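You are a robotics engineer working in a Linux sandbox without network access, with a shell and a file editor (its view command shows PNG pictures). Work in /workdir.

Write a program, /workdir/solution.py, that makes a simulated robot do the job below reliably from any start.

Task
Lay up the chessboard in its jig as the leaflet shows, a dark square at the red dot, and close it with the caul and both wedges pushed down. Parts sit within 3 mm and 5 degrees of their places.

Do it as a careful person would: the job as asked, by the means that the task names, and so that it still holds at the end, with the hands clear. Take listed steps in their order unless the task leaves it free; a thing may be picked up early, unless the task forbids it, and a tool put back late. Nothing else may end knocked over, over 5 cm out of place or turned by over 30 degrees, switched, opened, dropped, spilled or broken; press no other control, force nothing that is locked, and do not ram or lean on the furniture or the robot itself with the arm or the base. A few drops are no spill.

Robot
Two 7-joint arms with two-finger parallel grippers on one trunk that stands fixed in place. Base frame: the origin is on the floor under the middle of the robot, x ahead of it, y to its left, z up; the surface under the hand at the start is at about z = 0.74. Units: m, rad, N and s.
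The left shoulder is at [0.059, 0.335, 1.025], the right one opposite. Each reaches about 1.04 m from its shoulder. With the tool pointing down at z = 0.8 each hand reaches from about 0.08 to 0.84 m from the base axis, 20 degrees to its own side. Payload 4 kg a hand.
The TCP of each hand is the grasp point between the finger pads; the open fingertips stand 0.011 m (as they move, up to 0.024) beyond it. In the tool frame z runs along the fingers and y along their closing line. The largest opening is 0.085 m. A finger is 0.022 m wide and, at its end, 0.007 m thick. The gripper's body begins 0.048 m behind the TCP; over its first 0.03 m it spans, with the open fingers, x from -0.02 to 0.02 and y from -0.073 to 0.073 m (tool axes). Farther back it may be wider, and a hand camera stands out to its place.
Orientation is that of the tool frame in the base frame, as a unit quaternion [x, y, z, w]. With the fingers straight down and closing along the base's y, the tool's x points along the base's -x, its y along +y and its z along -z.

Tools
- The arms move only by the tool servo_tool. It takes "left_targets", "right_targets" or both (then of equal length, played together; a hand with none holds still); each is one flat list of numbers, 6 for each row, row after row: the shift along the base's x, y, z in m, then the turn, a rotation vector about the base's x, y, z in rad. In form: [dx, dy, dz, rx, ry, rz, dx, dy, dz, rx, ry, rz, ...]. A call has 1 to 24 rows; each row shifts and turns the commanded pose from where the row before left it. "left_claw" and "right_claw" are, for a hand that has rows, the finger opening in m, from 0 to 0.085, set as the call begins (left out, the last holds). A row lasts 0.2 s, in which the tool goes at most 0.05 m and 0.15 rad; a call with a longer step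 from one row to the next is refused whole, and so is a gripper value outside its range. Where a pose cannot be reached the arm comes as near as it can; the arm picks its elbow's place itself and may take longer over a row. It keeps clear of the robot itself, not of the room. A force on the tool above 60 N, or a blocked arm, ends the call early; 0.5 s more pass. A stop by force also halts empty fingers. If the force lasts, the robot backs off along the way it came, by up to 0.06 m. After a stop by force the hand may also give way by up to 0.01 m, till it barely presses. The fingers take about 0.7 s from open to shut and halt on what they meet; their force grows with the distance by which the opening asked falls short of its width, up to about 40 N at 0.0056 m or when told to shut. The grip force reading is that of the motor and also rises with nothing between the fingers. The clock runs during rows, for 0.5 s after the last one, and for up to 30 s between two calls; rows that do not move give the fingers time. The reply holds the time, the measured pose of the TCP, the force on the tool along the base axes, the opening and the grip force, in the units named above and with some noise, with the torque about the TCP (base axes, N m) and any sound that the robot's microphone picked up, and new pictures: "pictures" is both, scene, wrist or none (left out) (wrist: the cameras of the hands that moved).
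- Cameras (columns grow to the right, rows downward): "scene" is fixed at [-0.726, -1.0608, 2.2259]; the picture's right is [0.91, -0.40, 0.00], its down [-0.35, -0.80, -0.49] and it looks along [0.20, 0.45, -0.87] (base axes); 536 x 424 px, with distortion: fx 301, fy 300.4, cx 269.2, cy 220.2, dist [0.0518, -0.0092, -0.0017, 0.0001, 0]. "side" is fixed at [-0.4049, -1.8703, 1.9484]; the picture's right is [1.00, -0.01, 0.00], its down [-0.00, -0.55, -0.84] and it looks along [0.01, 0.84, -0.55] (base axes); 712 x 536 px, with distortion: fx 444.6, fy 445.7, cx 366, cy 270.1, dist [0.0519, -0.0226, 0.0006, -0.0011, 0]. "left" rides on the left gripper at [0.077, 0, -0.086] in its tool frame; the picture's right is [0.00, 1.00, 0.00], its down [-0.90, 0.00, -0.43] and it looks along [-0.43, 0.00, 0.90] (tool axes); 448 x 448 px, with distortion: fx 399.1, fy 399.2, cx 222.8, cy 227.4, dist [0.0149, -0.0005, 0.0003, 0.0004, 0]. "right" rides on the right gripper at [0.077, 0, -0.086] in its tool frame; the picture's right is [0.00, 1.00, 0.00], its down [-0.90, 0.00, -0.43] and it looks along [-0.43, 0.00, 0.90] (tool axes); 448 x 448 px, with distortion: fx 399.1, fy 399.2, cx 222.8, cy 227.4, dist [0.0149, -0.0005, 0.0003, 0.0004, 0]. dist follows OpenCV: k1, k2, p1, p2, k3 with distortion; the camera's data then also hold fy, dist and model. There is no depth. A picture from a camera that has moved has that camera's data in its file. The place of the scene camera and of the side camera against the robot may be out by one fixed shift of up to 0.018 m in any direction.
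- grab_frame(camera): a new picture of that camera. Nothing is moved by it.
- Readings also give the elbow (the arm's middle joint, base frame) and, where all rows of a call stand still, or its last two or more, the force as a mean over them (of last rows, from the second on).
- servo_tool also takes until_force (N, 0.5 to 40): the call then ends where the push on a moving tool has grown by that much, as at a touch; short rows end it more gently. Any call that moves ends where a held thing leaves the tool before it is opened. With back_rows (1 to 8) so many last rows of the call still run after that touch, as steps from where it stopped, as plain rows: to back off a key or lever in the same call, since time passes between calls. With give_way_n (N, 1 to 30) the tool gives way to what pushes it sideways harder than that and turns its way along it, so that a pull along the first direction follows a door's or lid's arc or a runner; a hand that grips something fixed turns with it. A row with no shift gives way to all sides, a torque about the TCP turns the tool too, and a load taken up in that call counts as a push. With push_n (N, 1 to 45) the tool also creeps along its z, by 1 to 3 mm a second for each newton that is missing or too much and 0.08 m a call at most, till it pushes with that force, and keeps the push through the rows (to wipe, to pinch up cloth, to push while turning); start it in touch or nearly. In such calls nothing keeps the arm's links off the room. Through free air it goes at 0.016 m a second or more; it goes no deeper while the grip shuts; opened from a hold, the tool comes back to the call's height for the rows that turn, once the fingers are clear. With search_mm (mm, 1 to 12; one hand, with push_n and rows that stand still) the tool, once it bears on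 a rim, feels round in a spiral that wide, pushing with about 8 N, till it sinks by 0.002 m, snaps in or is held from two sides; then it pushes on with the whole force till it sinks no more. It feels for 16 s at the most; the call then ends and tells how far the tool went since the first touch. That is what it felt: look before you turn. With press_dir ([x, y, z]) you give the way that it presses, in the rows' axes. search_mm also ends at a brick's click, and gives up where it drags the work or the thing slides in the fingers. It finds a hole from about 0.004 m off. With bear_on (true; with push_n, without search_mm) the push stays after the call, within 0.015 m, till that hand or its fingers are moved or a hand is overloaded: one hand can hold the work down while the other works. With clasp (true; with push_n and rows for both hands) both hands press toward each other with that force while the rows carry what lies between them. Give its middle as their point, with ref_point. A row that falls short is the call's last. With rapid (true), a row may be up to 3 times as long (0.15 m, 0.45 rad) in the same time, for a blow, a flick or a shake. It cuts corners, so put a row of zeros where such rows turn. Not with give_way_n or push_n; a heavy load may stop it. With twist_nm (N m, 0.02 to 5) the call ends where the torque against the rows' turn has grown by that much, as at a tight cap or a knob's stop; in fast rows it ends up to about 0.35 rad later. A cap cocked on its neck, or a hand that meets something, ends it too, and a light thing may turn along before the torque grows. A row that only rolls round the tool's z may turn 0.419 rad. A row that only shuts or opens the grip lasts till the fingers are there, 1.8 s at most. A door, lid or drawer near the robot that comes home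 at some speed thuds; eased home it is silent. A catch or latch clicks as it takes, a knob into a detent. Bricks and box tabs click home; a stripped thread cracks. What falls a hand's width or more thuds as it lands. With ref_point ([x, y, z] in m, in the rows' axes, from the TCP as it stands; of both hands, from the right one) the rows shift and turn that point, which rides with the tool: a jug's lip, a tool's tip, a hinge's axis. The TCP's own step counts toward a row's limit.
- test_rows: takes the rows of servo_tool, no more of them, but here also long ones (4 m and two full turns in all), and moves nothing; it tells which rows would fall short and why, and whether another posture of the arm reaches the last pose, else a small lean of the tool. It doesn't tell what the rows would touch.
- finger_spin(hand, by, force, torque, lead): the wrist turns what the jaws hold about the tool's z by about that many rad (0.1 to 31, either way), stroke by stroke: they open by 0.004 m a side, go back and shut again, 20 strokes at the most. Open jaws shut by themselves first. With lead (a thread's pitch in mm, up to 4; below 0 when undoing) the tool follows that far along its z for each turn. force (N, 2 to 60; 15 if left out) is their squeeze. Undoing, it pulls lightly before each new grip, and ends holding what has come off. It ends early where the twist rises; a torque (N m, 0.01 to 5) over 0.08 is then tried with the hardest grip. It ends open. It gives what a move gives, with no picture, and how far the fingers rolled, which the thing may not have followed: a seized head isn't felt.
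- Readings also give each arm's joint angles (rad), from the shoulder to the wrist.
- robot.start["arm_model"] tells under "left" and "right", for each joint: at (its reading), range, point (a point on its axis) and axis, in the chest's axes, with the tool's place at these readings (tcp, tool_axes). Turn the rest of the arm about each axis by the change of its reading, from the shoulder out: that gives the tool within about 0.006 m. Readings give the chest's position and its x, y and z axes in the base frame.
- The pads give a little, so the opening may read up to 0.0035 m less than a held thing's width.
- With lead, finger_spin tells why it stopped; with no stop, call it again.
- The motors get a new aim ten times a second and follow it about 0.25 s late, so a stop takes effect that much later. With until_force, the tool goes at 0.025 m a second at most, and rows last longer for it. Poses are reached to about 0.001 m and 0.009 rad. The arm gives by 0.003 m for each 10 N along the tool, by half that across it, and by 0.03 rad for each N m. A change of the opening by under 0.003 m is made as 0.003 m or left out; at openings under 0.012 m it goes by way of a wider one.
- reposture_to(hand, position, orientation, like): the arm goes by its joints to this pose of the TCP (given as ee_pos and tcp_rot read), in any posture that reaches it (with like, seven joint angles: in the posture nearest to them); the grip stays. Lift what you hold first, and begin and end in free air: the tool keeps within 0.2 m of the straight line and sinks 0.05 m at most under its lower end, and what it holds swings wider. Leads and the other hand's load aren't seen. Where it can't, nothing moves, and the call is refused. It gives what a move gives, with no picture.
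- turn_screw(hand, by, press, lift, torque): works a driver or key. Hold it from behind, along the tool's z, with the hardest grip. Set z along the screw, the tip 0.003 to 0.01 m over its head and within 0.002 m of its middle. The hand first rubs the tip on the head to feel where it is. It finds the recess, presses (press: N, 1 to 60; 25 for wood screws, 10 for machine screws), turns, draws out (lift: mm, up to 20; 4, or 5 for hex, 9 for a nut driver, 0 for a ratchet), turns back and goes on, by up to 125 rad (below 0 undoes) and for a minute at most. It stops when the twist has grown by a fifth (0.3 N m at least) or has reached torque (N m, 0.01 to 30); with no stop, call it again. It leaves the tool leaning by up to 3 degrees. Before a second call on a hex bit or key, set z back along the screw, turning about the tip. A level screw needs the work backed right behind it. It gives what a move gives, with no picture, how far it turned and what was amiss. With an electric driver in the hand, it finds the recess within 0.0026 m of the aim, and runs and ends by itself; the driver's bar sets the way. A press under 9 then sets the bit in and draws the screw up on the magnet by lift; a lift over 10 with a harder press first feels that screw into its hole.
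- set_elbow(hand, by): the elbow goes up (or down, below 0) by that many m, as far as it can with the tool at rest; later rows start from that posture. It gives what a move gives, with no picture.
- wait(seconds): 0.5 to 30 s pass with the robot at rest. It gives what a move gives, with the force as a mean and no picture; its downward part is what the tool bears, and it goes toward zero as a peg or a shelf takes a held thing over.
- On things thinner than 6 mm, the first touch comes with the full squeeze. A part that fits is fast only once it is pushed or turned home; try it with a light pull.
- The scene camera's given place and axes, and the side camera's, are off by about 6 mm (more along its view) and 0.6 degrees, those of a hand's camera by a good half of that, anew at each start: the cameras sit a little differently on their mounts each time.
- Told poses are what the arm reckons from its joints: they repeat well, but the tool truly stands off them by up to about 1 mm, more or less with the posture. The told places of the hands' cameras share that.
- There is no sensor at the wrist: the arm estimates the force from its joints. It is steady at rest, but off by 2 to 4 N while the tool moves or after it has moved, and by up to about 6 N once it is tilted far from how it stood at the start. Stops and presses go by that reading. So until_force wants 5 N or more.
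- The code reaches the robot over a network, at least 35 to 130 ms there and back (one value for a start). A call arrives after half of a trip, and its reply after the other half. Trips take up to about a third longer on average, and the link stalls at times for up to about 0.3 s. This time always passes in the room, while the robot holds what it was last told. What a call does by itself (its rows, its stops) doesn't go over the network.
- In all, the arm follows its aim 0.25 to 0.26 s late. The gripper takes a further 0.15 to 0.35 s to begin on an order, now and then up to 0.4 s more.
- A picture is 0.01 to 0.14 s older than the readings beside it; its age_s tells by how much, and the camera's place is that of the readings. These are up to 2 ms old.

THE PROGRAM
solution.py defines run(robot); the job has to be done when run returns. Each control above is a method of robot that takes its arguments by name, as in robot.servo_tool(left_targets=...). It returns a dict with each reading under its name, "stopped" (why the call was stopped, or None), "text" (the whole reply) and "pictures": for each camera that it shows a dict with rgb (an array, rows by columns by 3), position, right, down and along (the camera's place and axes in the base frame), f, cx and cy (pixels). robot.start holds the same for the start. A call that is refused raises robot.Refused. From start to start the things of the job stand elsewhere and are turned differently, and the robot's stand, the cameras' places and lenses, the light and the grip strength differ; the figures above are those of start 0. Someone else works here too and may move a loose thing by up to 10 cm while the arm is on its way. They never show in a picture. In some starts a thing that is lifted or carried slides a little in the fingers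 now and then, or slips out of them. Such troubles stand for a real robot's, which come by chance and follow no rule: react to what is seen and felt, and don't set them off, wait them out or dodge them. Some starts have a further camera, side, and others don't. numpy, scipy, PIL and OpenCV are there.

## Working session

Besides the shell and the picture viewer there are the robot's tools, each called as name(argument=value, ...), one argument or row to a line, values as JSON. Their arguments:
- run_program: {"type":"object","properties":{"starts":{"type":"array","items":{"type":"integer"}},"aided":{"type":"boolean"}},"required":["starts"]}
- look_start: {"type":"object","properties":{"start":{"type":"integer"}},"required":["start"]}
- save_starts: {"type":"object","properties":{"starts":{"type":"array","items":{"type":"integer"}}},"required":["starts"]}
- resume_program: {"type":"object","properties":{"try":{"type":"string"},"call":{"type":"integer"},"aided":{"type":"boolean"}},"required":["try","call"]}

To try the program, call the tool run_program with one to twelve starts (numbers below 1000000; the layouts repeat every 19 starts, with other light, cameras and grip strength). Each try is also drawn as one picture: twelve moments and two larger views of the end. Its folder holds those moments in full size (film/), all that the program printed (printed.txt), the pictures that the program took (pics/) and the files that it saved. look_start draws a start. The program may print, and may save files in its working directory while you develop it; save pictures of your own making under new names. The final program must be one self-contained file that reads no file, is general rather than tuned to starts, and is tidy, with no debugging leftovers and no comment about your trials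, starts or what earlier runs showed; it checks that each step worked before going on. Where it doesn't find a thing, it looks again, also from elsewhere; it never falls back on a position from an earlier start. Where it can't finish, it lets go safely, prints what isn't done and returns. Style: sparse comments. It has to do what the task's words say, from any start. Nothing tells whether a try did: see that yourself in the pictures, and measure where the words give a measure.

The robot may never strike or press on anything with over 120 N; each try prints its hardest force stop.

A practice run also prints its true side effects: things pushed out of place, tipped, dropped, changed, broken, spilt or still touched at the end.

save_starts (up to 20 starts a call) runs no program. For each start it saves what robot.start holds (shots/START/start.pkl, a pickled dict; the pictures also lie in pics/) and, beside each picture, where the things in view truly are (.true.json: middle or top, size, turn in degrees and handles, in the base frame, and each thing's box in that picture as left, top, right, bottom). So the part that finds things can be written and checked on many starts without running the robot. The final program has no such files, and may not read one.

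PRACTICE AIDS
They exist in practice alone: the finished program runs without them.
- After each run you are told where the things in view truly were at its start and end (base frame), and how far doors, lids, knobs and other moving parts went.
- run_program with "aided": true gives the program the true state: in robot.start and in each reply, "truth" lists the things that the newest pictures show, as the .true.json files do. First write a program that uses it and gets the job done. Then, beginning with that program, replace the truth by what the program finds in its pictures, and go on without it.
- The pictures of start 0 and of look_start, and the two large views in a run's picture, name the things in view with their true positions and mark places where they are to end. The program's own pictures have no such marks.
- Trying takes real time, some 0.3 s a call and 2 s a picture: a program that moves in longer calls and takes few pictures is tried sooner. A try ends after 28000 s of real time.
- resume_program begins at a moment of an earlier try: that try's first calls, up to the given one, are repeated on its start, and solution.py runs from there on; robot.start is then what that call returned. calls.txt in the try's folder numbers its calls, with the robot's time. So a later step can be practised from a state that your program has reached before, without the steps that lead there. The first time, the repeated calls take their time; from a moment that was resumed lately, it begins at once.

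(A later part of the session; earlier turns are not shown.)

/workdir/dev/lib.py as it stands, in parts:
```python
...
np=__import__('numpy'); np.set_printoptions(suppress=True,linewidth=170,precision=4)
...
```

run_program(
  starts=[1150,1360,1589,1856,2123,2504,2885,3304,3799,4218,4751,5265],
)

```text
start 1150: the program ran to its end; ended at 707 s after 323 calls; force stops 0; side effects: none; picture: runs/022_start1150/film.png
truly, at the start (base frame, m): checkered strip middle [0.559, 0.103, 0.749], turned -81.0 degrees; checkered strip middle [0.616, 0.166, 0.749], turned -93.0 degrees; checkered strip middle [0.59, 0.217, 0.749], turned 89.0 degrees; checkered strip middle [0.651, 0.322, 0.749], turned -109.0 degrees; checkered strip middle [0.609, -0.274, 0.749], turned 86.0 degrees; checkered strip middle [0.582, -0.33, 0.749], turned 95.0 degrees; checkered strip middle [0.582, -0.393, 0.749], turned -93.0 degrees; checkered strip middle [0.601, -0.438, 0.749], turned -90.0 degrees; red caul middle [0.477, 0.399, 0.755], turned 85.0 degrees; cherry wedge middle [0.563, -0.536, 0.761], turned 164.0 degrees; cherry wedge middle [0.673, -0.485, 0.761], turned -152.0 degrees; leaflet middle [0.878, -0.026, 0.873], turned -85.0 degrees; pointed oak bar middle [0.545, 0.499, 0.749], turned 1.0 degrees
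truly, at the end (base frame, m): checkered strip middle [0.605, -0.046, 0.761], turned 90.0 degrees; checkered strip middle [0.604, -0.07, 0.761], turned -90.0 degrees; checkered strip middle [0.605, -0.022, 0.761], turned -90.0 degrees; checkered strip middle [0.605, -0.094, 0.761], turned 90.0 degrees; checkered strip middle [0.605, 0.002, 0.761], turned 90.0 degrees; checkered strip middle [0.605, 0.026, 0.761], turned -90.0 degrees; checkered strip middle [0.605, -0.142, 0.761], turned 90.0 degrees; checkered strip middle [0.605, -0.118, 0.761], turned -90.0 degrees; red caul middle [0.604, -0.162, 0.767], turned -90.0 degrees; cherry wedge middle [0.657, -0.181, 0.773], turned -90.0 degrees; cherry wedge middle [0.553, -0.181, 0.773], turned -90.0 degrees; pointed oak bar middle [0.545, 0.499, 0.749], turned 1.0 degrees; pointed oak bar middle [0.545, 0.546, 0.749], turned 5.0 degrees; pointed oak bar middle [0.545, 0.593, 0.749], turned -2.0 degrees; pointed oak bar middle [0.66, 0.499, 0.749], turned 3.0 degrees; pointed oak bar middle [0.545, 0.64, 0.749], turned 5.0 degrees

start 1360: the program ran to its end; ended at 753 s after 338 calls; force stops 0; side effects: none; picture: runs/022_start1360/film.png
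truly, at the start (base frame, m): checkered strip middle [0.685, 0.109, 0.749], turned 83.0 degrees; checkered strip middle [0.596, 0.173, 0.749], turned -88.0 degrees; checkered strip middle [0.612, 0.263, 0.749], turned 74.0 degrees; checkered strip middle [0.389, 0.007, 0.749], turned -149.0 degrees; checkered strip middle [0.577, -0.252, 0.749], turned 86.0 degrees; checkered strip middle [0.592, -0.307, 0.749], turned -95.0 degrees; checkered strip middle [0.605, -0.366, 0.749], turned 86.0 degrees; checkered strip middle [0.663, -0.522, 0.749], turned -171.0 degrees; red caul middle [0.422, 0.346, 0.755], turned -178.0 degrees; cherry wedge middle [0.382, -0.506, 0.761], turned -94.0 degrees; cherry wedge middle [0.571, -0.567, 0.761], turned -23.0 degrees; leaflet middle [0.878, -0.171, 0.873], turned -84.0 degrees; pointed oak bar middle [0.545, 0.499, 0.749], turned 1.0 degrees
truly, at the end (base frame, m): checkered strip middle [0.605, -0.142, 0.761], turned 90.0 degrees; checkered strip middle [0.605, -0.046, 0.761], turned 90.0 degrees; checkered strip middle [0.605, -0.094, 0.761], turned 90.0 degrees; checkered strip middle [0.605, -0.022, 0.761], turned -90.0 degrees; checkered strip middle [0.605, -0.118, 0.761], turned -90.0 degrees; checkered strip middle [0.605, 0.002, 0.761], turned 90.0 degrees; checkered strip middle [0.605, 0.026, 0.761], turned -90.0 degrees; checkered strip middle [0.605, -0.07, 0.761], turned -90.0 degrees; red caul middle [0.604, -0.162, 0.767], turned 90.0 degrees; cherry wedge middle [0.657, -0.181, 0.773], turned -90.0 degrees; pointed oak bar middle [0.545, 0.499, 0.749], turned 1.0 degrees; pointed oak bar middle [0.545, 0.546, 0.749], turned 5.0 degrees; pointed oak bar middle [0.545, 0.593, 0.749], turned -2.0 degrees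; pointed oak bar middle [0.66, 0.499, 0.749], turned 3.0 degrees; pointed oak bar middle [0.545, 0.64, 0.749], turned 5.0 degrees; pointed oak bar middle [0.66, 0.546, 0.749], turned -5.0 degrees
Setback with 8 of 11 parts laid: the caul has moved.

start 1589: the program ran to its end; ended at 744 s after 336 calls; force stops 0; side effects: none; picture: runs/022_start1589/film.png
truly, at the start (base frame, m): checkered strip middle [0.546, 0.064, 0.749], turned -89.0 degrees; checkered strip middle [0.571, 0.112, 0.749], turned -89.0 degrees; checkered strip middle [0.579, 0.158, 0.749], turned 90.0 degrees; checkered strip middle [0.559, 0.233, 0.749], turned -88.0 degrees; checkered strip middle [0.521, -0.336, 0.749], turned -88.0 degrees; checkered strip middle [0.752, -0.408, 0.749], turned -93.0 degrees; checkered strip middle [0.484, -0.623, 0.749], turned -78.0 degrees; checkered strip middle [0.585, -0.473, 0.749], turned -93.0 degrees; red caul middle [0.526, 0.294, 0.755], turned 81.0 degrees; cherry wedge middle [0.542, -0.416, 0.761], turned -67.0 degrees; cherry wedge middle [0.578, -0.528, 0.761], turned 29.0 degrees
truly, at the end (base frame, m): checkered strip middle [0.605, -0.072, 0.761], turned -90.0 degrees; checkered strip middle [0.605, -0.192, 0.761], turned 90.0 degrees; checkered strip middle [0.605, -0.168, 0.761], turned -90.0 degrees; checkered strip middle [0.605, -0.048, 0.761], turned 90.0 degrees; checkered strip middle [0.605, -0.024, 0.761], turned -90.0 degrees; checkered strip middle [0.605, -0.12, 0.761], turned -90.0 degrees; checkered strip middle [0.605, -0.096, 0.761], turned 90.0 degrees; checkered strip middle [0.604, -0.144, 0.761], turned 90.0 degrees; red caul middle [0.604, -0.212, 0.767], turned -90.0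 degrees; cherry wedge middle [0.552, -0.232, 0.773], turned -90.0 degrees; cherry wedge middle [0.657, -0.232, 0.773], turned -90.0 degrees; pointed oak bar middle [0.545, 0.449, 0.749], turned 1.0 degrees; pointed oak bar middle [0.545, 0.496, 0.749], turned 5.0 degrees; pointed oak bar middle [0.545, 0.543, 0.749], turned -2.0 degrees; pointed oak bar middle [0.545, 0.59, 0.749], turned 5.0 degrees; pointed oak bar middle [0.66, 0.449, 0.749], turned 3.0 degrees

start 1856: the program ran to its end; ended at 783 s after 343 calls; force stops 0; side effects: none; picture: runs/022_start1856/film.png
truly, at the start (base frame, m): checkered strip middle [0.616, 0.168, 0.749], turned -95.0 degrees; checkered strip middle [0.574, 0.226, 0.749], turned 89.0 degrees; checkered strip middle [0.656, 0.27, 0.749], turned 90.0 degrees; checkered strip middle [0.729, 0.347, 0.749], turned 87.0 degrees; checkered strip middle [0.495, -0.034, 0.749], turned -7.0 degrees; checkered strip middle [0.605, -0.215, 0.749], turned 93.0 degrees; checkered strip middle [0.48, -0.307, 0.749], turned 74.0 degrees; checkered strip middle [0.603, -0.536, 0.749], turned 146.0 degrees; red caul middle [0.657, 0.452, 0.755], turned 69.0 degrees; cherry wedge middle [0.505, -0.415, 0.761], turned -77.0 degrees; cherry wedge middle [0.696, -0.312, 0.761], turned -177.0 degrees
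truly, at the end (base frame, m): checkered strip middle [0.655, 0.052, 0.761], turned 90.0 degrees; checkered strip middle [0.654, -0.068, 0.761], turned -90.0 degrees; checkered strip middle [0.655, -0.092, 0.761], turned 90.0 degrees; checkered strip middle [0.655, -0.02, 0.761], turned -90.0 degrees; checkered strip middle [0.655, 0.076, 0.761], turned -90.0 degrees; checkered strip middle [0.654, 0.004, 0.761], turned 90.0 degrees; checkered strip middle [0.655, 0.028, 0.761], turned -90.0 degrees; checkered strip middle [0.655, -0.044, 0.761], turned 90.0 degrees; red caul middle [0.654, -0.112, 0.767], turned 90.0 degrees; cherry wedge middle [0.706, -0.131, 0.773], turned -90.0 degrees; cherry wedge middle [0.603, -0.131, 0.773], turned -90.0 degrees; pointed oak bar middle [0.595, 0.549, 0.749], turned 1.0 degrees; pointed oak bar middle [0.595, 0.596, 0.749], turned 5.0 degrees; pointed oak bar middle [0.595, 0.643, 0.749], turned -2.0 degrees; pointed oak bar middle [0.71, 0.549, 0.749], turned 3.0 degrees; pointed oak bar middle [0.595, 0.69, 0.749], turned 5.0 degrees
Setback with 3 of 11 parts laid: the strip has moved.

start 2123: the program ran to its end; ended at 831 s after 375 calls; force stops 0; side effects: none; picture: runs/022_start2123/film.png
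truly, at the start (base frame, m): checkered strip middle [0.607, 0.267, 0.749], turned -83.0 degrees; checkered strip middle [0.423, 0.168, 0.749], turned -25.0 degrees; checkered strip middle [0.624, 0.365, 0.749], turned -96.0 degrees; checkered strip middle [0.612, 0.428, 0.749], turned -85.0 degrees; checkered strip middle [0.399, -0.16, 0.749], turned 147.0 degrees; checkered strip middle [0.575, -0.157, 0.749], turned -99.0 degrees; checkered strip middle [0.686, -0.437, 0.749], turned -119.0 degrees; checkered strip middle [0.711, -0.246, 0.749], turned -85.0 degrees; red caul middle [0.59, 0.522, 0.755], turned -122.0 degrees; cherry wedge middle [0.464, -0.284, 0.761], turned 28.0 degrees; cherry wedge middle [0.715, -0.328, 0.761], turned -123.0 degrees
truly, at the end (base frame, m): checkered strip middle [0.605, 0.152, 0.761], turned 90.0 degrees; checkered strip middle [0.605, 0.176, 0.761], turned -90.0 degrees; checkered strip middle [0.605, 0.128, 0.761], turned -90.0 degrees; checkered strip middle [0.605, 0.104, 0.761], turned 90.0 degrees; checkered strip middle [0.606, 0.08, 0.761], turned -90.0 degrees; checkered strip middle [0.606, 0.056, 0.761], turned 90.0 degrees; checkered strip middle [0.605, 0.032, 0.761], turned -90.0 degrees; checkered strip middle [0.605, 0.008, 0.761], turned 90.0 degrees; red caul middle [0.605, -0.012, 0.767], turned -90.0 degrees; cherry wedge middle [0.553, -0.031, 0.773], turned -90.0 degrees; cherry wedge middle [0.658, -0.031, 0.773], turned -89.0 degrees; pointed oak bar middle [0.545, 0.649, 0.749], turned 1.0 degrees; pointed oak bar middle [0.545, 0.696, 0.749], turned 5.0 degrees; pointed oak bar middle [0.66, 0.649, 0.749], turned 3.0 degrees; pointed oak bar middle [0.545, 0.743, 0.749], turned -2.0 degrees
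Setback with 6 of 11 parts laid: stopped in row 8 (right hand): the held thing left the tool; the commanded pose is now the measured one.
Setback with 8 of 11 parts laid: stopped in row 10 (left hand): the held thing left the tool; the commanded pose is now the measured one.

start 2504: the program ran to its end; ended at 804 s after 363 calls; force stops 0; side effects: none; picture: runs/022_start2504/film.png
truly, at the start (base frame, m): checkered strip middle [0.648, 0.242, 0.749], turned -103.0 degrees; checkered strip middle [0.662, 0.305, 0.749], turned 91.0 degrees; checkered strip middle [0.497, 0.2, 0.749], turned 11.0 degrees; checkered strip middle [0.606, 0.489, 0.749], turned 82.0 degrees; checkered strip middle [0.696, -0.256, 0.749], turned -91.0 degrees; checkered strip middle [0.481, -0.179, 0.749], turned -153.0 degrees; checkered strip middle [0.708, -0.421, 0.749], turned 5.0 degrees; checkered strip middle [0.495, -0.48, 0.749], turned -30.0 degrees; red caul middle [0.719, 0.398, 0.755], turned 106.0 degrees; cherry wedge middle [0.533, -0.315, 0.761], turned 135.0 degrees; cherry wedge middle [0.618, -0.351, 0.761], turned 61.0 degrees
truly, at the end (base frame, m): checkered strip middle [0.654, 0.102, 0.761], turned 90.0 degrees; checkered strip middle [0.655, 0.078, 0.761], turned -90.0 degrees; checkered strip middle [0.655, 0.126, 0.761], turned -90.0 degrees; checkered strip middle [0.654, 0.03, 0.761], turned -90.0 degrees; checkered strip middle [0.655, 0.054, 0.761], turned 90.0 degrees; checkered strip middle [0.656, -0.018, 0.761], turned 90.0 degrees; checkered strip middle [0.655, -0.042, 0.761], turned 90.0 degrees; checkered strip middle [0.656, 0.006, 0.761], turned 90.0 degrees; red caul middle [0.655, -0.062, 0.767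], turned -90.0 degrees; cherry wedge middle [0.706, -0.081, 0.773], turned -90.0 degrees; cherry wedge middle [0.603, -0.081, 0.773], turned -90.0 degrees; pointed oak bar middle [0.595, 0.599, 0.749], turned 1.0 degrees; pointed oak bar middle [0.595, 0.646, 0.749], turned 5.0 degrees; pointed oak bar middle [0.595, 0.693, 0.749], turned -2.0 degrees; pointed oak bar middle [0.71, 0.599, 0.749], turned 3.0 degrees
Setback with 6 of 11 parts laid: stopped in row 7 (right hand): the held thing left the tool; the commanded pose is now the measured one.
Setback with 8 of 11 parts laid: stopped in row 10 (left hand): the held thing left the tool; the commanded pose is now the measured one.

start 2885: the program ran to its end; ended at 752 s after 339 calls; force stops 0; side effects: none; picture: runs/022_start2885/film.png
truly, at the start (base frame, m): checkered strip middle [0.493, 0.156, 0.749], turned -89.0 degrees; checkered strip middle [0.546, 0.208, 0.749], turned -91.0 degrees; checkered strip middle [0.664, 0.258, 0.749], turned 94.0 degrees; checkered strip middle [0.57, 0.329, 0.749], turned -88.0 degrees; checkered strip middle [0.545, -0.228, 0.749], turned 92.0 degrees; checkered strip middle [0.595, -0.275, 0.749], turned 90.0 degrees; checkered strip middle [0.646, -0.337, 0.749], turned -93.0 degrees; checkered strip middle [0.619, -0.406, 0.749], turned 84.0 degrees; red caul middle [0.613, 0.375, 0.755], turned 91.0 degrees; cherry wedge middle [0.482, -0.468, 0.761], turned -143.0 degrees; cherry wedge middle [0.749, -0.486, 0.761], turned -74.0 degrees; pointed oak bar middle [0.545, 0.549, 0.749], turned 1.0 degrees
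truly, at the end (base frame, m): checkered strip middle [0.604, -0.044, 0.761], turned 90.0 degrees; checkered strip middle [0.605, -0.068, 0.761], turned -90.0 degrees; checkered strip middle [0.604, -0.092, 0.761], turned 90.0 degrees; checkered strip middle [0.605, -0.02, 0.761], turned -90.0 degrees; checkered strip middle [0.606, 0.052, 0.761], turned 90.0 degrees; checkered strip middle [0.605, 0.028, 0.761], turned -90.0 degrees; checkered strip middle [0.605, 0.004, 0.761], turned 90.0 degrees; checkered strip middle [0.605, 0.076, 0.761], turned -90.0 degrees; red caul middle [0.605, -0.112, 0.767], turned 90.0 degrees; cherry wedge middle [0.656, -0.131, 0.773], turned -90.0 degrees; cherry wedge middle [0.553, -0.131, 0.773], turned -90.0 degrees; pointed oak bar middle [0.545, 0.549, 0.749], turned 1.0 degrees; pointed oak bar middle [0.545, 0.596, 0.749], turned 5.0 degrees; pointed oak bar middle [0.545, 0.643, 0.749], turned -2.0 degrees; pointed oak bar middle [0.66, 0.549, 0.749], turned 3.0 degrees; pointed oak bar middle [0.66, 0.596, 0.749], turned -5.0 degrees
Setback with 3 of 11 parts laid: the strip has moved.
Setback with 3 of 11 parts laid: stopped in row 24 (right hand): the held thing left the tool; the commanded pose is now the measured one.

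start 3304: the program ran to its end; ended at 708 s after 327 calls; force stops 0; side effects: none; picture: runs/022_start3304/film.png
truly, at the start (base frame, m): checkered strip middle [0.456, 0.163, 0.749], turned -60.0 degrees; checkered strip middle [0.435, -0.131, 0.749], turned -165.0 degrees; checkered strip middle [0.662, 0.263, 0.749], turned -99.0 degrees; checkered strip middle [0.519, 0.346, 0.749], turned -101.0 degrees; checkered strip middle [0.583, -0.203, 0.749], turned 91.0 degrees; checkered strip middle [0.6, -0.268, 0.749], turned 87.0 degrees; checkered strip middle [0.495, -0.473, 0.749], turned 100.0 degrees; checkered strip middle [0.579, -0.377, 0.749], turned -84.0 degrees; red caul middle [0.615, 0.453, 0.755], turned -121.0 degrees; cherry wedge middle [0.65, -0.321, 0.761], turned 125.0 degrees; cherry wedge middle [0.736, -0.467, 0.761], turned -38.0 degrees; leaflet middle [0.85, -0.146, 0.873], turned -99.0 degrees
truly, at the end (base frame, m): checkered strip middle [0.605, -0.02, 0.761], turned -90.0 degrees; checkered strip middle [0.605, -0.068, 0.761], turned -90.0 degrees; checkered strip middle [0.605, 0.004, 0.761], turned 90.0 degrees; checkered strip middle [0.605, 0.028, 0.761], turned -90.0 degrees; checkered strip middle [0.605, -0.092, 0.761], turned 90.0 degrees; checkered strip middle [0.605, 0.052, 0.761], turned 90.0 degrees; checkered strip middle [0.605, 0.076, 0.761], turned -90.0 degrees; checkered strip middle [0.606, -0.044, 0.761], turned 90.0 degrees; red caul middle [0.604, -0.112, 0.767], turned 90.0 degrees; cherry wedge middle [0.554, -0.131, 0.773], turned -90.0 degrees; cherry wedge middle [0.657, -0.131, 0.773], turned -90.0 degrees; pointed oak bar middle [0.545, 0.549, 0.749], turned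 1.0 degrees; pointed oak bar middle [0.545, 0.596, 0.749], turned 5.0 degrees; pointed oak bar middle [0.545, 0.643, 0.749], turned -2.0 degrees; pointed oak bar middle [0.66, 0.549, 0.749], turned 3.0 degrees; pointed oak bar middle [0.66, 0.596, 0.749], turned -5.0 degrees

start 3799: the program ran to its end; ended at 769 s after 339 calls; force stops 0; side effects: none; picture: runs/022_start3799/film.png
truly, at the start (base frame, m): checkered strip middle [0.495, 0.241, 0.749], turned -73.0 degrees; checkered strip middle [0.776, 0.255, 0.749], turned -89.0 degrees; checkered strip middle [0.5, 0.436, 0.749], turned -84.0 degrees; checkered strip middle [0.582, 0.315, 0.749], turned -93.0 degrees; checkered strip middle [0.336, -0.359, 0.749], turned 27.0 degrees; checkered strip middle [0.455, -0.152, 0.749], turned 61.0 degrees; checkered strip middle [0.598, -0.25, 0.749], turned -98.0 degrees; checkered strip middle [0.571, -0.324, 0.749], turned 77.0 degrees; red caul middle [0.667, 0.506, 0.755], turned -101.0 degrees; cherry wedge middle [0.568, -0.412, 0.761], turned 95.0 degrees; cherry wedge middle [0.756, -0.342, 0.761], turned 59.0 degrees
truly, at the end (base frame, m): checkered strip middle [0.605, 0.054, 0.761], turned 90.0 degrees; checkered strip middle [0.605, -0.042, 0.761], turned 90.0 degrees; checkered strip middle [0.605, 0.102, 0.761], turned 90.0 degrees; checkered strip middle [0.605, 0.078, 0.761], turned -90.0 degrees; checkered strip middle [0.605, -0.018, 0.761], turned -90.0 degrees; checkered strip middle [0.606, 0.006, 0.761], turned 90.0 degrees; checkered strip middle [0.605, 0.03, 0.761], turned -90.0 degrees; checkered strip middle [0.605, 0.126, 0.761], turned -90.0 degrees; red caul middle [0.604, -0.062, 0.767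], turned -90.0 degrees; cherry wedge middle [0.658, -0.081, 0.773], turned -90.0 degrees; cherry wedge middle [0.553, -0.081, 0.773], turned -90.0 degrees; pointed oak bar middle [0.545, 0.599, 0.749], turned 1.0 degrees; pointed oak bar middle [0.545, 0.646, 0.749], turned 5.0 degrees; pointed oak bar middle [0.66, 0.599, 0.749], turned 3.0 degrees; pointed oak bar middle [0.545, 0.693, 0.749], turned -2.0 degrees; pointed oak bar middle [0.66, 0.646, 0.749], turned -5.0 degrees

start 4218: the program ran to its end; ended at 720 s after 324 calls; force stops 0; side effects: none; picture: runs/022_start4218/film.png
truly, at the start (base frame, m): checkered strip middle [0.503, 0.142, 0.749], turned -80.0 degrees; checkered strip middle [0.535, 0.218, 0.749], turned -85.0 degrees; checkered strip middle [0.606, 0.27, 0.749], turned 90.0 degrees; checkered strip middle [0.594, 0.348, 0.749], turned 77.0 degrees; checkered strip middle [0.539, -0.201, 0.749], turned 87.0 degrees; checkered strip middle [0.69, -0.255, 0.749], turned 95.0 degrees; checkered strip middle [0.601, -0.316, 0.749], turned -95.0 degrees; checkered strip middle [0.682, -0.387, 0.749], turned -102.0 degrees; red caul middle [0.648, 0.428, 0.755], turned -89.0 degrees; cherry wedge middle [0.461, -0.381, 0.761], turned 56.0 degrees; cherry wedge middle [0.581, -0.467, 0.761], turned -117.0 degrees; leaflet middle [0.874, 0.053, 0.873], turned -78.0 degrees
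truly, at the end (base frame, m): checkered strip middle [0.604, -0.068, 0.761], turned -90.0 degrees; checkered strip middle [0.604, 0.004, 0.761], turned 90.0 degrees; checkered strip middle [0.605, -0.02, 0.761], turned -90.0 degrees; checkered strip middle [0.605, 0.028, 0.761], turned -90.0 degrees; checkered strip middle [0.605, -0.092, 0.761], turned 90.0 degrees; checkered strip middle [0.606, 0.076, 0.761], turned -90.0 degrees; checkered strip middle [0.605, 0.052, 0.761], turned 90.0 degrees; checkered strip middle [0.605, -0.044, 0.761], turned 90.0 degrees; red caul middle [0.604, -0.112, 0.767], turned 90.0 degrees; cherry wedge middle [0.657, -0.131, 0.773], turned -90.0 degrees; cherry wedge middle [0.554, -0.131, 0.773], turned -90.0 degrees; pointed oak bar middle [0.545, 0.549, 0.749], turned 1.0 degrees; pointed oak bar middle [0.545, 0.596, 0.749], turned 5.0 degrees; pointed oak bar middle [0.545, 0.643, 0.749], turned -2.0 degrees; pointed oak bar middle [0.66, 0.549, 0.749], turned 3.0 degrees; pointed oak bar middle [0.66, 0.596, 0.749], turned -5.0 degrees

start 4751: the program ran to its end; ended at 746 s after 338 calls; force stops 0; side effects: none; picture: runs/022_start4751/film.png
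truly, at the start (base frame, m): checkered strip middle [0.572, 0.094, 0.749], turned 78.0 degrees; checkered strip middle [0.786, 0.148, 0.749], turned -84.0 degrees; checkered strip middle [0.588, 0.257, 0.749], turned 69.0 degrees; checkered strip middle [0.718, 0.405, 0.749], turned 96.0 degrees; checkered strip middle [0.651, -0.29, 0.749], turned 92.0 degrees; checkered strip middle [0.435, -0.179, 0.749], turned -173.0 degrees; checkered strip middle [0.619, -0.376, 0.749], turned -95.0 degrees; checkered strip middle [0.54, -0.447, 0.749], turned -95.0 degrees; red caul middle [0.426, 0.217, 0.755], turned 168.0 degrees; cherry wedge middle [0.521, -0.534, 0.761], turned -60.0 degrees; cherry wedge middle [0.844, -0.467, 0.761], turned -69.0 degrees
truly, at the end (base frame, m): checkered strip middle [0.605, -0.142, 0.761], turned 90.0 degrees; checkered strip middle [0.605, -0.118, 0.761], turned -90.0 degrees; checkered strip middle [0.604, -0.094, 0.761], turned 90.0 degrees; checkered strip middle [0.605, -0.046, 0.761], turned 90.0 degrees; checkered strip middle [0.605, 0.002, 0.761], turned 90.0 degrees; checkered strip middle [0.605, -0.07, 0.761], turned -90.0 degrees; checkered strip middle [0.605, -0.022, 0.761], turned -90.0 degrees; checkered strip middle [0.605, 0.026, 0.761], turned -90.0 degrees; red caul middle [0.604, -0.162, 0.767], turned 90.0 degrees; cherry wedge middle [0.658, -0.181, 0.773], turned -90.0 degrees; cherry wedge middle [0.553, -0.181, 0.773], turned -90.0 degrees; pointed oak bar middle [0.545, 0.499, 0.749], turned 1.0 degrees; pointed oak bar middle [0.545, 0.546, 0.749], turned 5.0 degrees; pointed oak bar middle [0.545, 0.593, 0.749], turned -2.0 degrees; pointed oak bar middle [0.66, 0.499, 0.749], turned 3.0 degrees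; pointed oak bar middle [0.545, 0.64, 0.749], turned 5.0 degrees

start 5265: the program ran to its end; ended at 1033 s after 472 calls; force stops 0; side effects: none; picture: runs/022_start5265/film.png
truly, at the start (base frame, m): checkered strip middle [0.618, 0.167, 0.749], turned -92.0 degrees; checkered strip middle [0.635, 0.214, 0.749], turned -90.0 degrees; checkered strip middle [0.652, 0.265, 0.749], turned 90.0 degrees; checkered strip middle [0.665, 0.351, 0.749], turned -62.0 degrees; checkered strip middle [0.603, -0.228, 0.749], turned 88.0 degrees; checkered strip middle [0.403, -0.08, 0.749], turned -11.0 degrees; checkered strip middle [0.457, -0.484, 0.749], turned 95.0 degrees; checkered strip middle [0.515, -0.42, 0.749], turned 90.0 degrees; red caul middle [0.46, 0.412, 0.755], turned 109.0 degrees; cherry wedge middle [0.432, -0.217, 0.761], turned 165.0 degrees; cherry wedge middle [0.678, -0.316, 0.761], turned -52.0 degrees; pointed oak bar middle [0.545, 0.549, 0.749], turned 1.0 degrees
truly, at the end (base frame, m): checkered strip middle [0.605, 0.028, 0.761], turned -90.0 degrees; checkered strip middle [0.605, 0.004, 0.761], turned 90.0 degrees; checkered strip middle [0.605, 0.052, 0.761], turned 90.0 degrees; checkered strip middle [0.606, -0.02, 0.761], turned -90.0 degrees; checkered strip middle [0.605, 0.076, 0.761], turned -90.0 degrees; checkered strip middle [0.605, -0.044, 0.761], turned 90.0 degrees; checkered strip middle [0.606, -0.068, 0.761], turned -90.0 degrees; checkered strip middle [0.605, -0.092, 0.761], turned -90.0 degrees; red caul middle [0.606, -0.112, 0.767], turned 90.0 degrees; cherry wedge middle [0.553, -0.131, 0.773], turned -90.0 degrees; cherry wedge middle [0.657, -0.131, 0.773], turned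 -90.0 degrees; pointed oak bar middle [0.545, 0.549, 0.749], turned 1.0 degrees; pointed oak bar middle [0.545, 0.596, 0.749], turned 5.0 degrees; pointed oak bar middle [0.545, 0.643, 0.749], turned -2.0 degrees; pointed oak bar middle [0.66, 0.549, 0.749], turned 3.0 degrees; pointed oak bar middle [0.66, 0.596, 0.749], turned -5.0 degrees
Setback with 0 of 11 parts laid: stopped in row 5 (right hand): the held thing left the tool; the commanded pose is now the measured one.
Setback with 7 of 11 parts laid: stopped in row 5 (right hand): the held thing left the tool; the commanded pose is now the measured one.
Setback with 8 of 11 parts laid: the caul did not go in.
Setback with 10 of 11 parts laid: the wedge does not go in.
Setback with 10 of 11 parts laid: stopped in row 9 (right hand): the held thing left the tool; the commanded pose is now the measured one.
Setback with 10 of 11 parts laid: stopped in row 6 (right hand): the held thing left the tool; the commanded pose is now the measured one.
```

```bash
cd /workdir && ls runs/022_start2504 runs/022_start2504/film; ls runs/022_start2504/pics | tail -8; cat runs/022_start2504/printed.txt; grep -n wait runs/022_start2504/calls.txt
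```

```text
runs/022_start2504:
calls.txt
film
film.png
pics
printed.txt
solution.py

runs/022_start2504/film:
00_0s.png
01_28s.png
02_67s.png
03_127s.png
04_160s.png
05_199s.png
06_247s.png
07_311s.png
08_394s.png
09_542s.png
10_668s.png
11_804s.png
393_right.json
393_right.png
400_right.json
400_right.png
401_right.json
401_right.png
404_right.json
404_right.png
Setback with 6 of 11 parts laid: stopped in row 7 (right hand): the held thing left the tool; the commanded pose is now the measured one.
Setback with 8 of 11 parts laid: stopped in row 10 (left hand): the held thing left the tool; the commanded pose is now the measured one.
204:204 466.4 s wait
206:206 468.5 s wait
274:274 601.2 s wait
276:276 603.3 s wait
358:358 795.0 s wait
361:361 798.5 s wait
```

View /workdir/runs/022_start2504/film.png

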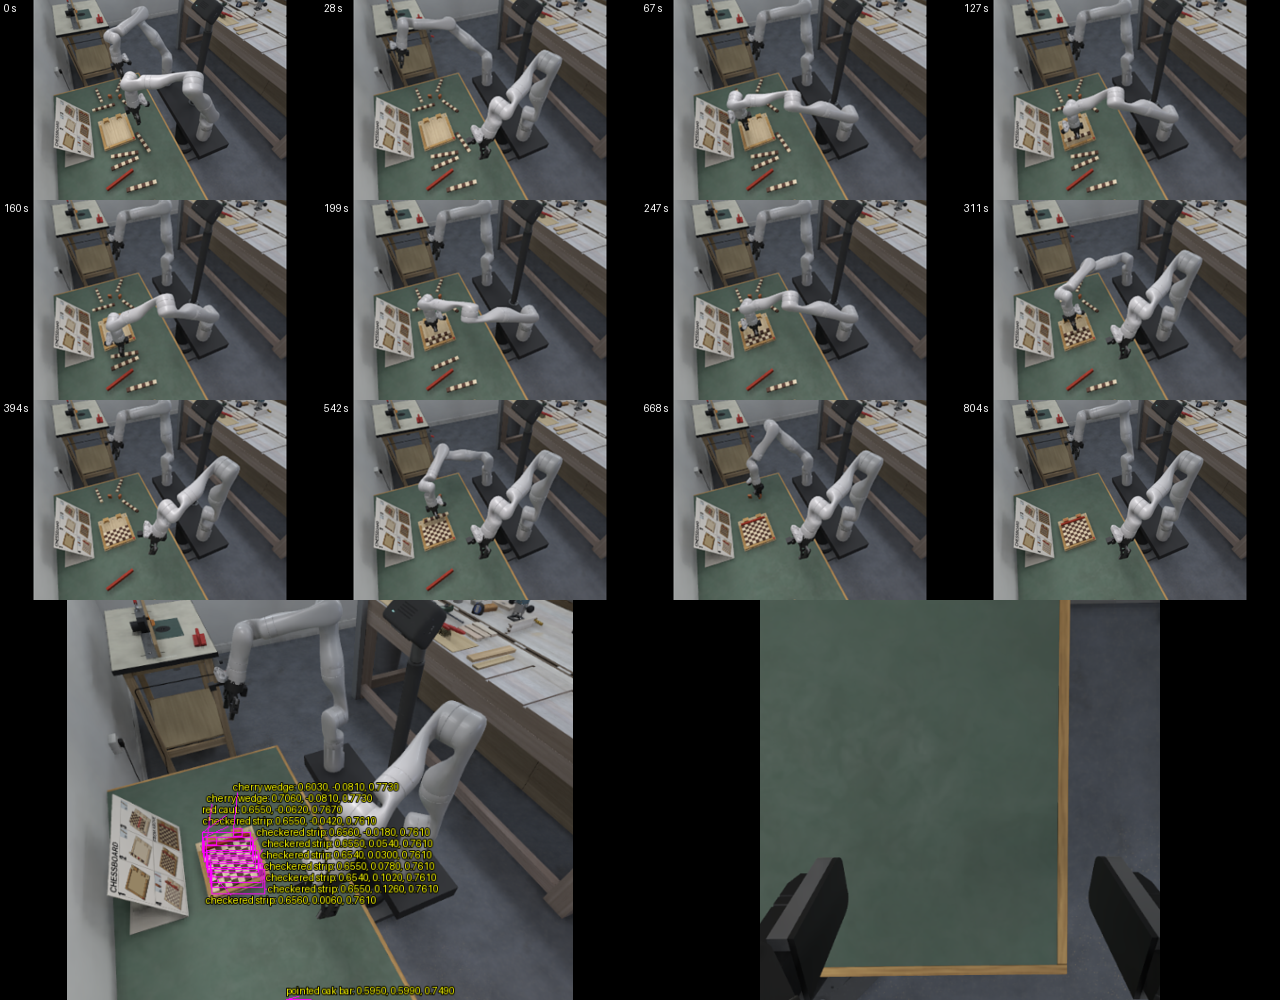

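```bash
cd /workdir && cat > dev/ends.py <<'E'
import sys,glob,cv2,numpy as np,json
# last close view of the jig in each run of a batch
tiles=[]
for run in sorted(glob.glob('/workdir/runs/%s*'%sys.argv[1])):
    f=sorted(glob.glob(run+'/pics/*.png'))[int(sys.argv[2]) if len(sys.argv)>2 else -1]
    im=cv2.imread(f); im=np.clip(im*(200/np.percentile(im,99)),0,255).astype(np.uint8)
    cv2.putText(im,run.split('start')[-1],(5,22),0,.8,(0,255,255),2); tiles.append(im)
while len(tiles)%4: tiles.append(tiles[0]*0)
cv2.imwrite('/workdir/view/a.png',np.vstack([np.hstack(tiles[i:i+4]) for i in range(0,len(tiles),4)]))
E
python dev/ends.py 022 -2
```

```text
(no output)
```

View /workdir/view/a.png

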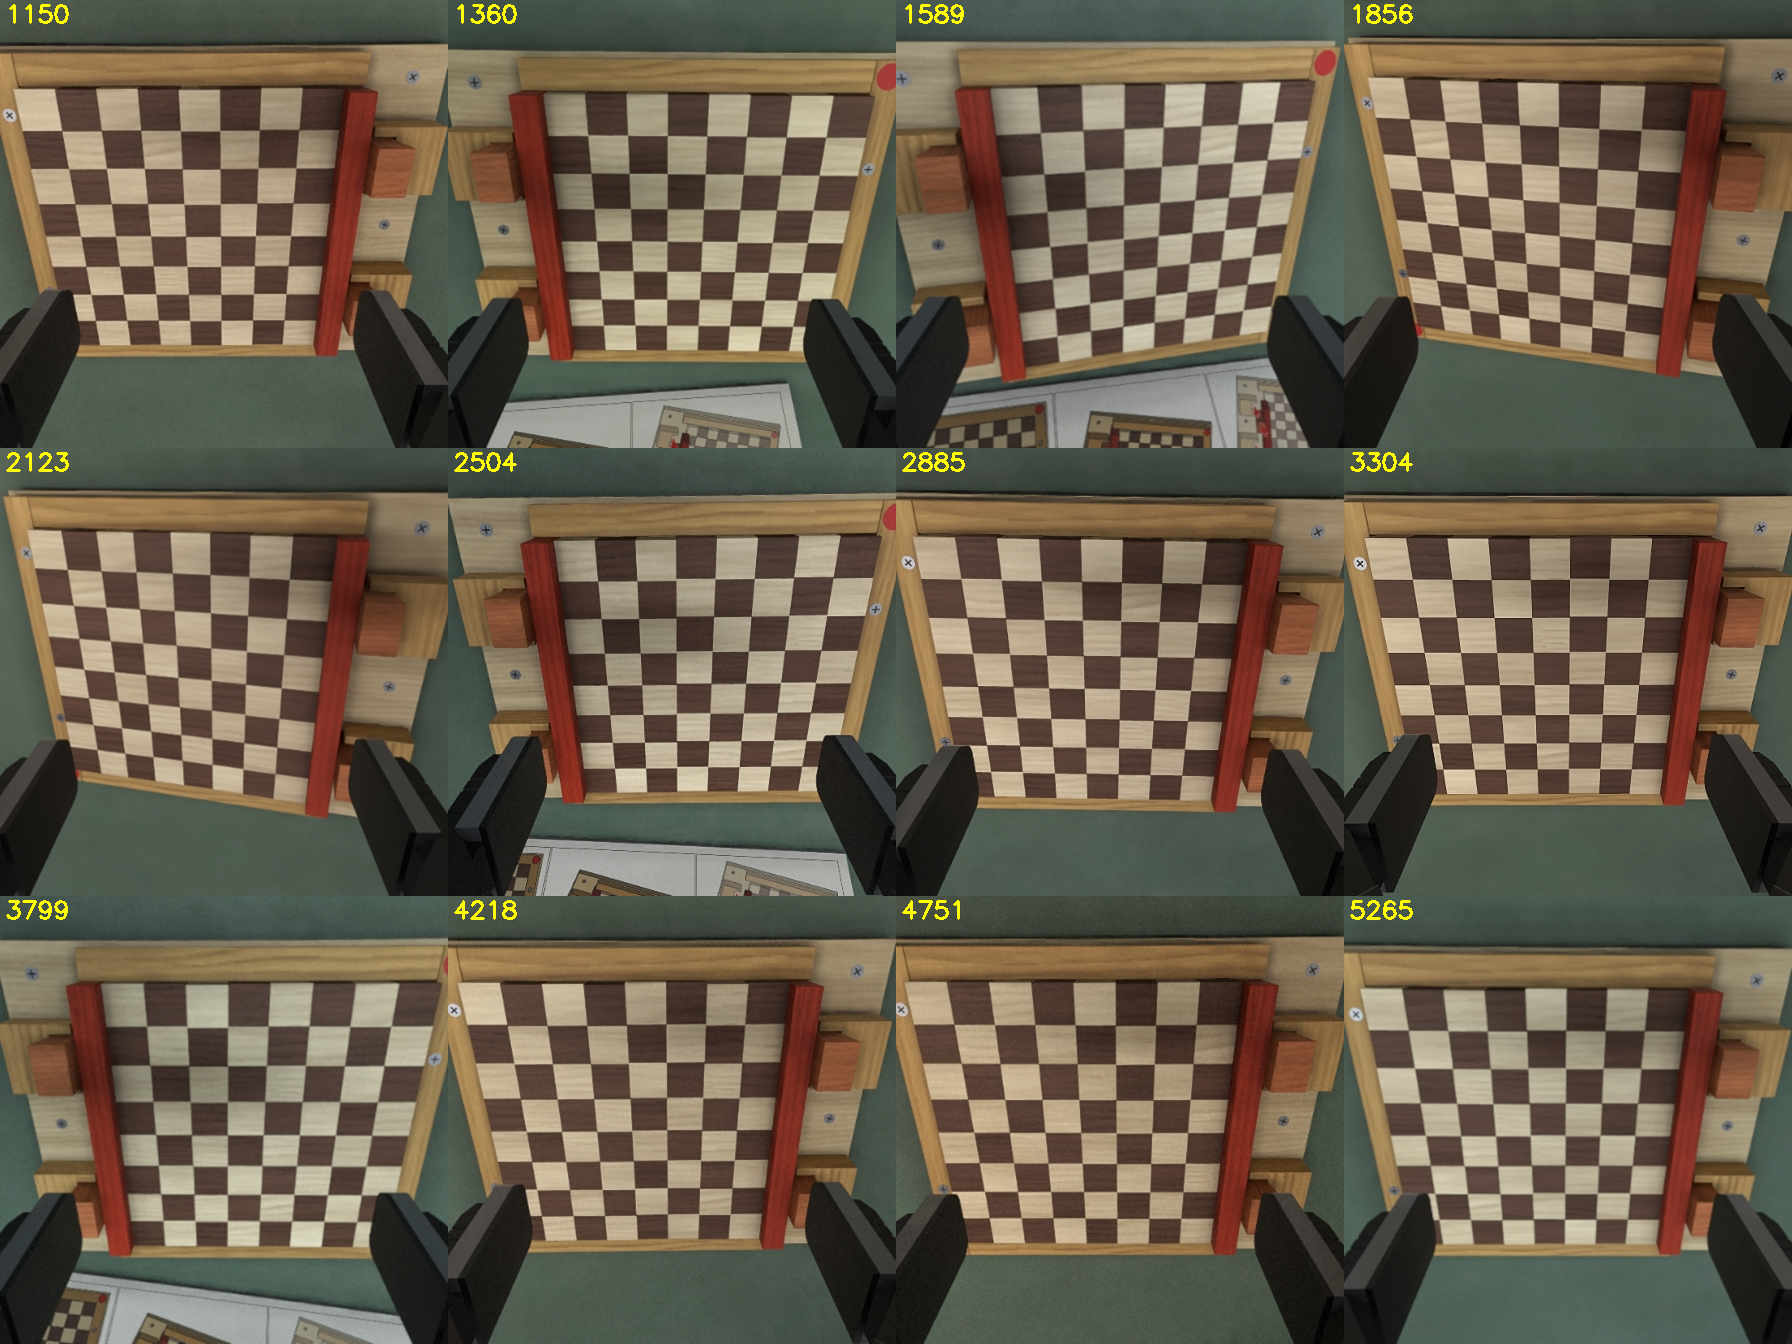

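```bash
cd /workdir && sed -n 195,225p runs/022_start2504/calls.txt | tr '\n' ';'; echo; ls runs/022_start2504/pics/*.png | sed 's/.*\///' | tr '\n' ' '; echo; grep -n wait runs/022_start5265/calls.txt| tr '\n' ';'; ls runs/022_start5265/pics/*.png | sed 's/.*\///' | tr '\n' ' '; cat dev/slips.py; cat dev/pics.py
```

```text
195 451.3 s servo_tool;196 453.6 s servo_tool;197 456.4 s servo_tool;198 458.2 s servo_tool;199 459.3 s servo_tool;200 460.3 s servo_tool;201 461.3 s servo_tool;202 463.5 s servo_tool;203 465.3 s servo_tool;204 466.4 s wait;205 467.4 s servo_tool;206 468.5 s wait;207 469.5 s servo_tool;208 472.6 s servo_tool;209 476.1 s servo_tool;210 478.0 s servo_tool;211 480.8 s servo_tool;212 482.7 s servo_tool;213 483.7 s servo_tool;214 484.7 s servo_tool;215 485.7 s servo_tool;216 487.7 s servo_tool;217 490.5 s servo_tool;218 491.7 s servo_tool;219 492.7 s servo_tool;220 493.7 s servo_tool;221 494.7 s servo_tool;222 496.3 s servo_tool;223 498.1 s servo_tool;224 499.5 s servo_tool;225 500.7 s servo_tool;
000_left.png 000_right.png 000_scene.png 000_side.png 003_left.png 004_left.png 005_left.png 007_left.png 010_right.png 011_right.png 012_right.png 014_right.png 015_right.png 017_right.png 020_right.png 021_right.png 024_left.png 026_left.png 027_left.png 031_left.png 032_left.png 035_left.png 037_left.png 045_left.png 059_left.png 067_left.png 068_left.png 071_left.png 079_left.png 093_left.png 100_left.png 102_left.png 104_left.png 112_left.png 126_left.png 133_left.png 135_right.png 137_right.png 146_right.png 158_right.png 165_right.png 169_left.png 171_left.png 179_left.png 191_left.png 198_left.png 202_right.png 204_right.png 210_right.png 223_right.png 230_right.png 231_right.png 233_right.png 240_right.png 245_right.png 246_right.png 248_right.png 255_right.png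 267_right.png 274_right.png 275_right.png 277_right.png 283_right.png 296_right.png 303_right.png 306_left.png 308_left.png 320_left.png 321_left.png 323_left.png 330_left.png 343_left.png 346_right.png 348_right.png 353_right.png 363_right.png 370_right.png 371_right.png 373_right.png 380_right.png 393_right.png 400_right.png 401_right.png 404_right.png 
30:30 118.0 s wait;32:32 120.1 s wait;233:233 518.4 s wait;235:235 520.5 s wait;287:287 618.0 s wait;289:289 620.1 s wait;375:375 804.2 s wait;377:377 806.2 s wait;407:407 884.9 s wait;409:409 886.9 s wait;421:421 909.6 s wait;423:423 911.7 s wait;467:467 1024.0 s wait;470:470 1027.5 s wait;000_left.png 000_right.png 000_scene.png 000_side.png 003_left.png 004_left.png 005_left.png 007_left.png 010_right.png 011_right.png 012_right.png 014_right.png 015_right.png 017_right.png 020_right.png 021_right.png 024_left.png 026_left.png 027_left.png 031_left.png 034_right.png 036_right.png 047_right.png 049_right.png 051_right.png 060_right.png 074_right.png 082_right.png 086_left.png 088_left.png 095_left.png 109_left.png 116_left.png 117_left.png 119_left.png 126_left.png 136_left.png 143_left.png 144_left.png 147_left.png 152_left.png 165_left.png 172_left.png 173_left.png 176_left.png 182_left.png 195_left.png 202_left.png 205_right.png 207_right.png 214_right.png 227_right.png 233_right.png 234_right.png 237_right.png 244_right.png 257_right.png 263_right.png 265_right.png 267_right.png 271_right.png 276_right.png 277_right.png 280_right.png 286_right.png 297_right.png 304_right.png 306_left.png 308_left.png 316_left.png 328_left.png 334_left.png 337_right.png 338_right.png 340_right.png 343_right.png 345_right.png 352_right.png 365_right.png 366_right.png 368_right.png 373_right.png 386_right.png 392_right.png 393_right.png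 395_right.png 402_right.png 409_right.png 418_right.png 421_right.png 426_right.png 427_right.png 431_right.png 432_right.png 433_right.png 435_right.png 436_right.png 438_right.png 445_right.png 449_right.png 450_right.png 452_right.png 455_right.png 460_right.png 461_right.png 464_right.png 470_right.png 479_left.png 480_left.png 481_left.png 482_left.png 483_right.png 484_right.png 485_right.png 487_right.png 488_right.png 489_right.png 490_right.png 492_right.png 498_right.png 509_right.png 516_right.png 517_right.png 518_right.png exec(open('/workdir/dev/lib.py').read())
key=lambda t:(t['name'],tuple(t['centre']),t['yaw'],t.get('tilt'))
for run in sorted(glob.glob('/workdir/runs/0*')):
    if not os.path.exists(run+'/said.txt') or int(run[14:17])<int(sys.argv[1]): continue
    log=pickle.load(open(run+'/log.pkl','rb'))
    for i,(n,kw,r) in enumerate(log):
        if 'left the tool' in (r.get('stopped') or '') and 'truth' in r:
            h='left' if 'left_targets' in kw else 'right'
            j=next(k for k in range(i,len(log)) if log[k][2]['pictures'])
            old={key(t) for k in range(max(i-8,0),i) for t in log[k][2].get('truth',[])}
            new=[key(t) for t in log[j][2]['truth'] if key(t) not in old and t['name'] in ('checkered strip','red caul','cherry wedge')]
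            p=np.array(r[h+'_ee_pos']); new=sorted(new,key=lambda k:norm(np.array(k[1])-p))[:1]
            print(run[14:],i,r['stopped'][11:18],'of',len(kw[h+'_targets'])//6,p.round(3),'w',r[h+'_width'],new)
exec(open('/workdir/dev/lib.py').read())
# pics.py run cols scale idx...
log=load_run(sys.argv[1]); ims=[]; sc=float(sys.argv[3])
want=[]
for a in sys.argv[4:]:
    want+=list(range(int(a.split('-')[0]),int(a.split('-')[-1])+1))
for i in want:
    if i>=len(log): continue
    for h in ('left','right'):
        p=log[i][2]['pictures'].get(h)
        if p:
            im=cv2.resize(cv2.imread(p['file']),None,fx=sc,fy=sc,interpolation=cv2.INTER_AREA if sc<1 else cv2.INTER_CUBIC)
            cv2.putText(im,f'{i}{h[0]}',(4,16),0,.55,(0,255,255),2); ims.append(im)
sheet(ims,int(sys.argv[2]))
```

```bash
cd /workdir && python - <<'E'
import cv2,numpy as np
a=[cv2.imread('runs/022_start2504/pics/%d_right.png'%i) for i in (231,233,240,245)]
b=[cv2.imread('runs/022_start5265/pics/%d_right.png'%i) for i in (265,267,271,276)]
cv2.imwrite('view/a.png',np.vstack([np.hstack(a),np.hstack(b)]))
E
python dev/slips.py 10 | cut -c1-200
```

```text
015_start2 253 row 3 ( of 3 [ 0.607 -0.11   0.817] w 0.0 [('checkered strip', (0.592, -0.107, 0.767), 93.0, 4)]
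015_start2 295 row 5 ( of 24 [0.489 0.371 0.841] w 0.0 [('red caul', (0.461, 0.401, 0.755), 104.0, 0)]
015_start4 331 row 15  of 24 [ 0.618 -0.363  0.849] w 0.0 [('cherry wedge', (0.645, -0.366, 0.747), 4.0, 81)]
015_start6 56 row 4 ( of 24 [0.607 0.207 0.83 ] w 0.0 []
015_start6 317 row 11  of 24 [ 0.478 -0.349  0.848] w 0.0 [('cherry wedge', (0.398, -0.376, 0.75), 115.0, 90)]
015_start6 332 row 6 ( of 15 [ 0.685 -0.289  0.848] w 0.0 [('cherry wedge', (0.681, -0.333, 0.761), -159.0, 0)]
019_start13 94 row 7 ( of 8 [0.619 0.011 0.829] w 0.0 [('checkered strip', (0.609, -0.012, 0.768), -112.0, 4)]
019_start7 273 row 5 ( of 12 [0.64  0.039 0.824] w 0.0 [('checkered strip', (0.668, 0.099, 0.749), 104.0, 0)]
019_start9 135 row 8 ( of 16 [ 0.552 -0.278  0.827] w 0.0 [('checkered strip', (0.502, -0.357, 0.749), 72.0, 0)]
019_start9 326 row 6 ( of 12 [0.586 0.051 0.827] w 0.0 [('checkered strip', (0.576, 0.131, 0.749), 89.0, 180)]
020_start15 59 row 4 ( of 24 [0.646 0.237 0.825] w 0.0 [('checkered strip', (0.647, 0.242, 0.749), -103.0, 0)]
020_start15 79 row 10  of 10 [0.689 0.086 0.831] w 0.0 [('checkered strip', (0.656, 0.12, 0.761), -90.0, 0)]
020_start17 109 row 5 ( of 14 [0.651 0.229 0.825] w 0.0 [('checkered strip', (0.657, 0.249, 0.749), -108.0, 0)]
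020_start17 191 row 4 ( of 13 [0.598 0.237 0.824] w 0.0 [('checkered strip', (0.601, 0.267, 0.749), -106.0, 0)]
020_start4 247 row 5 ( of 14 [ 0.774 -0.437  0.824] w 0.0 [('checkered strip', (0.801, -0.525, 0.749), -147.0, 0)]
020_start6 174 row 6 ( of 24 [ 0.737 -0.238  0.824] w 0.0 [('checkered strip', (0.759, -0.254, 0.749), -72.0, 0)]
020_start6 220 row 4 ( of 16 [0.751 0.296 0.824] w 0.0 [('checkered strip', (0.776, 0.365, 0.749), -100.0, 0)]
020_start6 309 row 7 ( of 24 [0.673 0.41  0.84 ] w 0.0 [('red caul', (0.72, 0.405, 0.755), 52.0, 0)]
021_start104 312 row 9 ( of 24 [ 0.647 -0.435  0.849] w 0.0 [('cherry wedge', (0.664, -0.455, 0.747), 46.0, 81)]
021_start123 227 row 11  of 14 [ 0.645 -0.225  0.83 ] w 0.0 [('checkered strip', (0.681, -0.3, 0.749), 63.0, 0)]
021_start142 109 row 8 ( of 16 [ 0.556 -0.272  0.827] w 0.0 [('checkered strip', (0.519, -0.328, 0.749), 70.0, 0)]
021_start142 177 row 2 ( of 2 [ 0.65  -0.112  0.815] w 0.0 [('checkered strip', (0.64, -0.113, 0.767), 90.0, 4)]
021_start142 199 row 2 ( of 2 [ 0.656 -0.111  0.816] w 0.0 [('checkered strip', (0.658, -0.113, 0.767), 92.0, 3)]
021_start142 306 row 7 ( of 24 [0.669 0.341 0.843] w 0.0 [('red caul', (0.71, 0.343, 0.755), 61.0, 0)]
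021_start142 325 row 14  of 24 [0.65  0.233 0.844] w 0.0 [('red caul', (0.666, 0.232, 0.748), -61.0, 90)]
021_start142 384 row 6 ( of 24 [ 0.67  -0.481  0.848] w 0.0 [('cherry wedge', (0.668, -0.514, 0.761), 67.0, 0)]
021_start142 409 row 7 ( of 17 [ 0.604 -0.452  0.849] w 0.0 [('cherry wedge', (0.575, -0.516, 0.761), -16.0, 0)]
021_start209 85 row 5 ( of 24 [0.592 0.316 0.825] w 0.0 [('checkered strip', (0.587, 0.329, 0.749), 76.0, 0)]
021_start209 129 row 1 ( of 2 [ 0.606 -0.014  0.813] w 0.0 []
021_start209 206 row 4 ( of 24 [ 0.674 -0.367  0.825] w 0.0 []
021_start209 353 row 13  of 13 [ 0.552 -0.124  0.854] w 0.0 [('cherry wedge', (0.513, -0.215, 0.755), -110.0, 90)]
021_start306 140 row 6 ( of 11 [0.637 0.077 0.827] w 0.0 [('checkered strip', (0.639, 0.177, 0.752), -110.0, 90)]
021_start748 98 row 2 ( of 2 [ 0.606 -0.04   0.8  ] w 0.0 [('checkered strip', (0.609, -0.035, 0.767), -91.0, 3)]
021_start748 231 row 1 ( of 2 [ 0.605 -0.134  0.812] w 0.0 []
```

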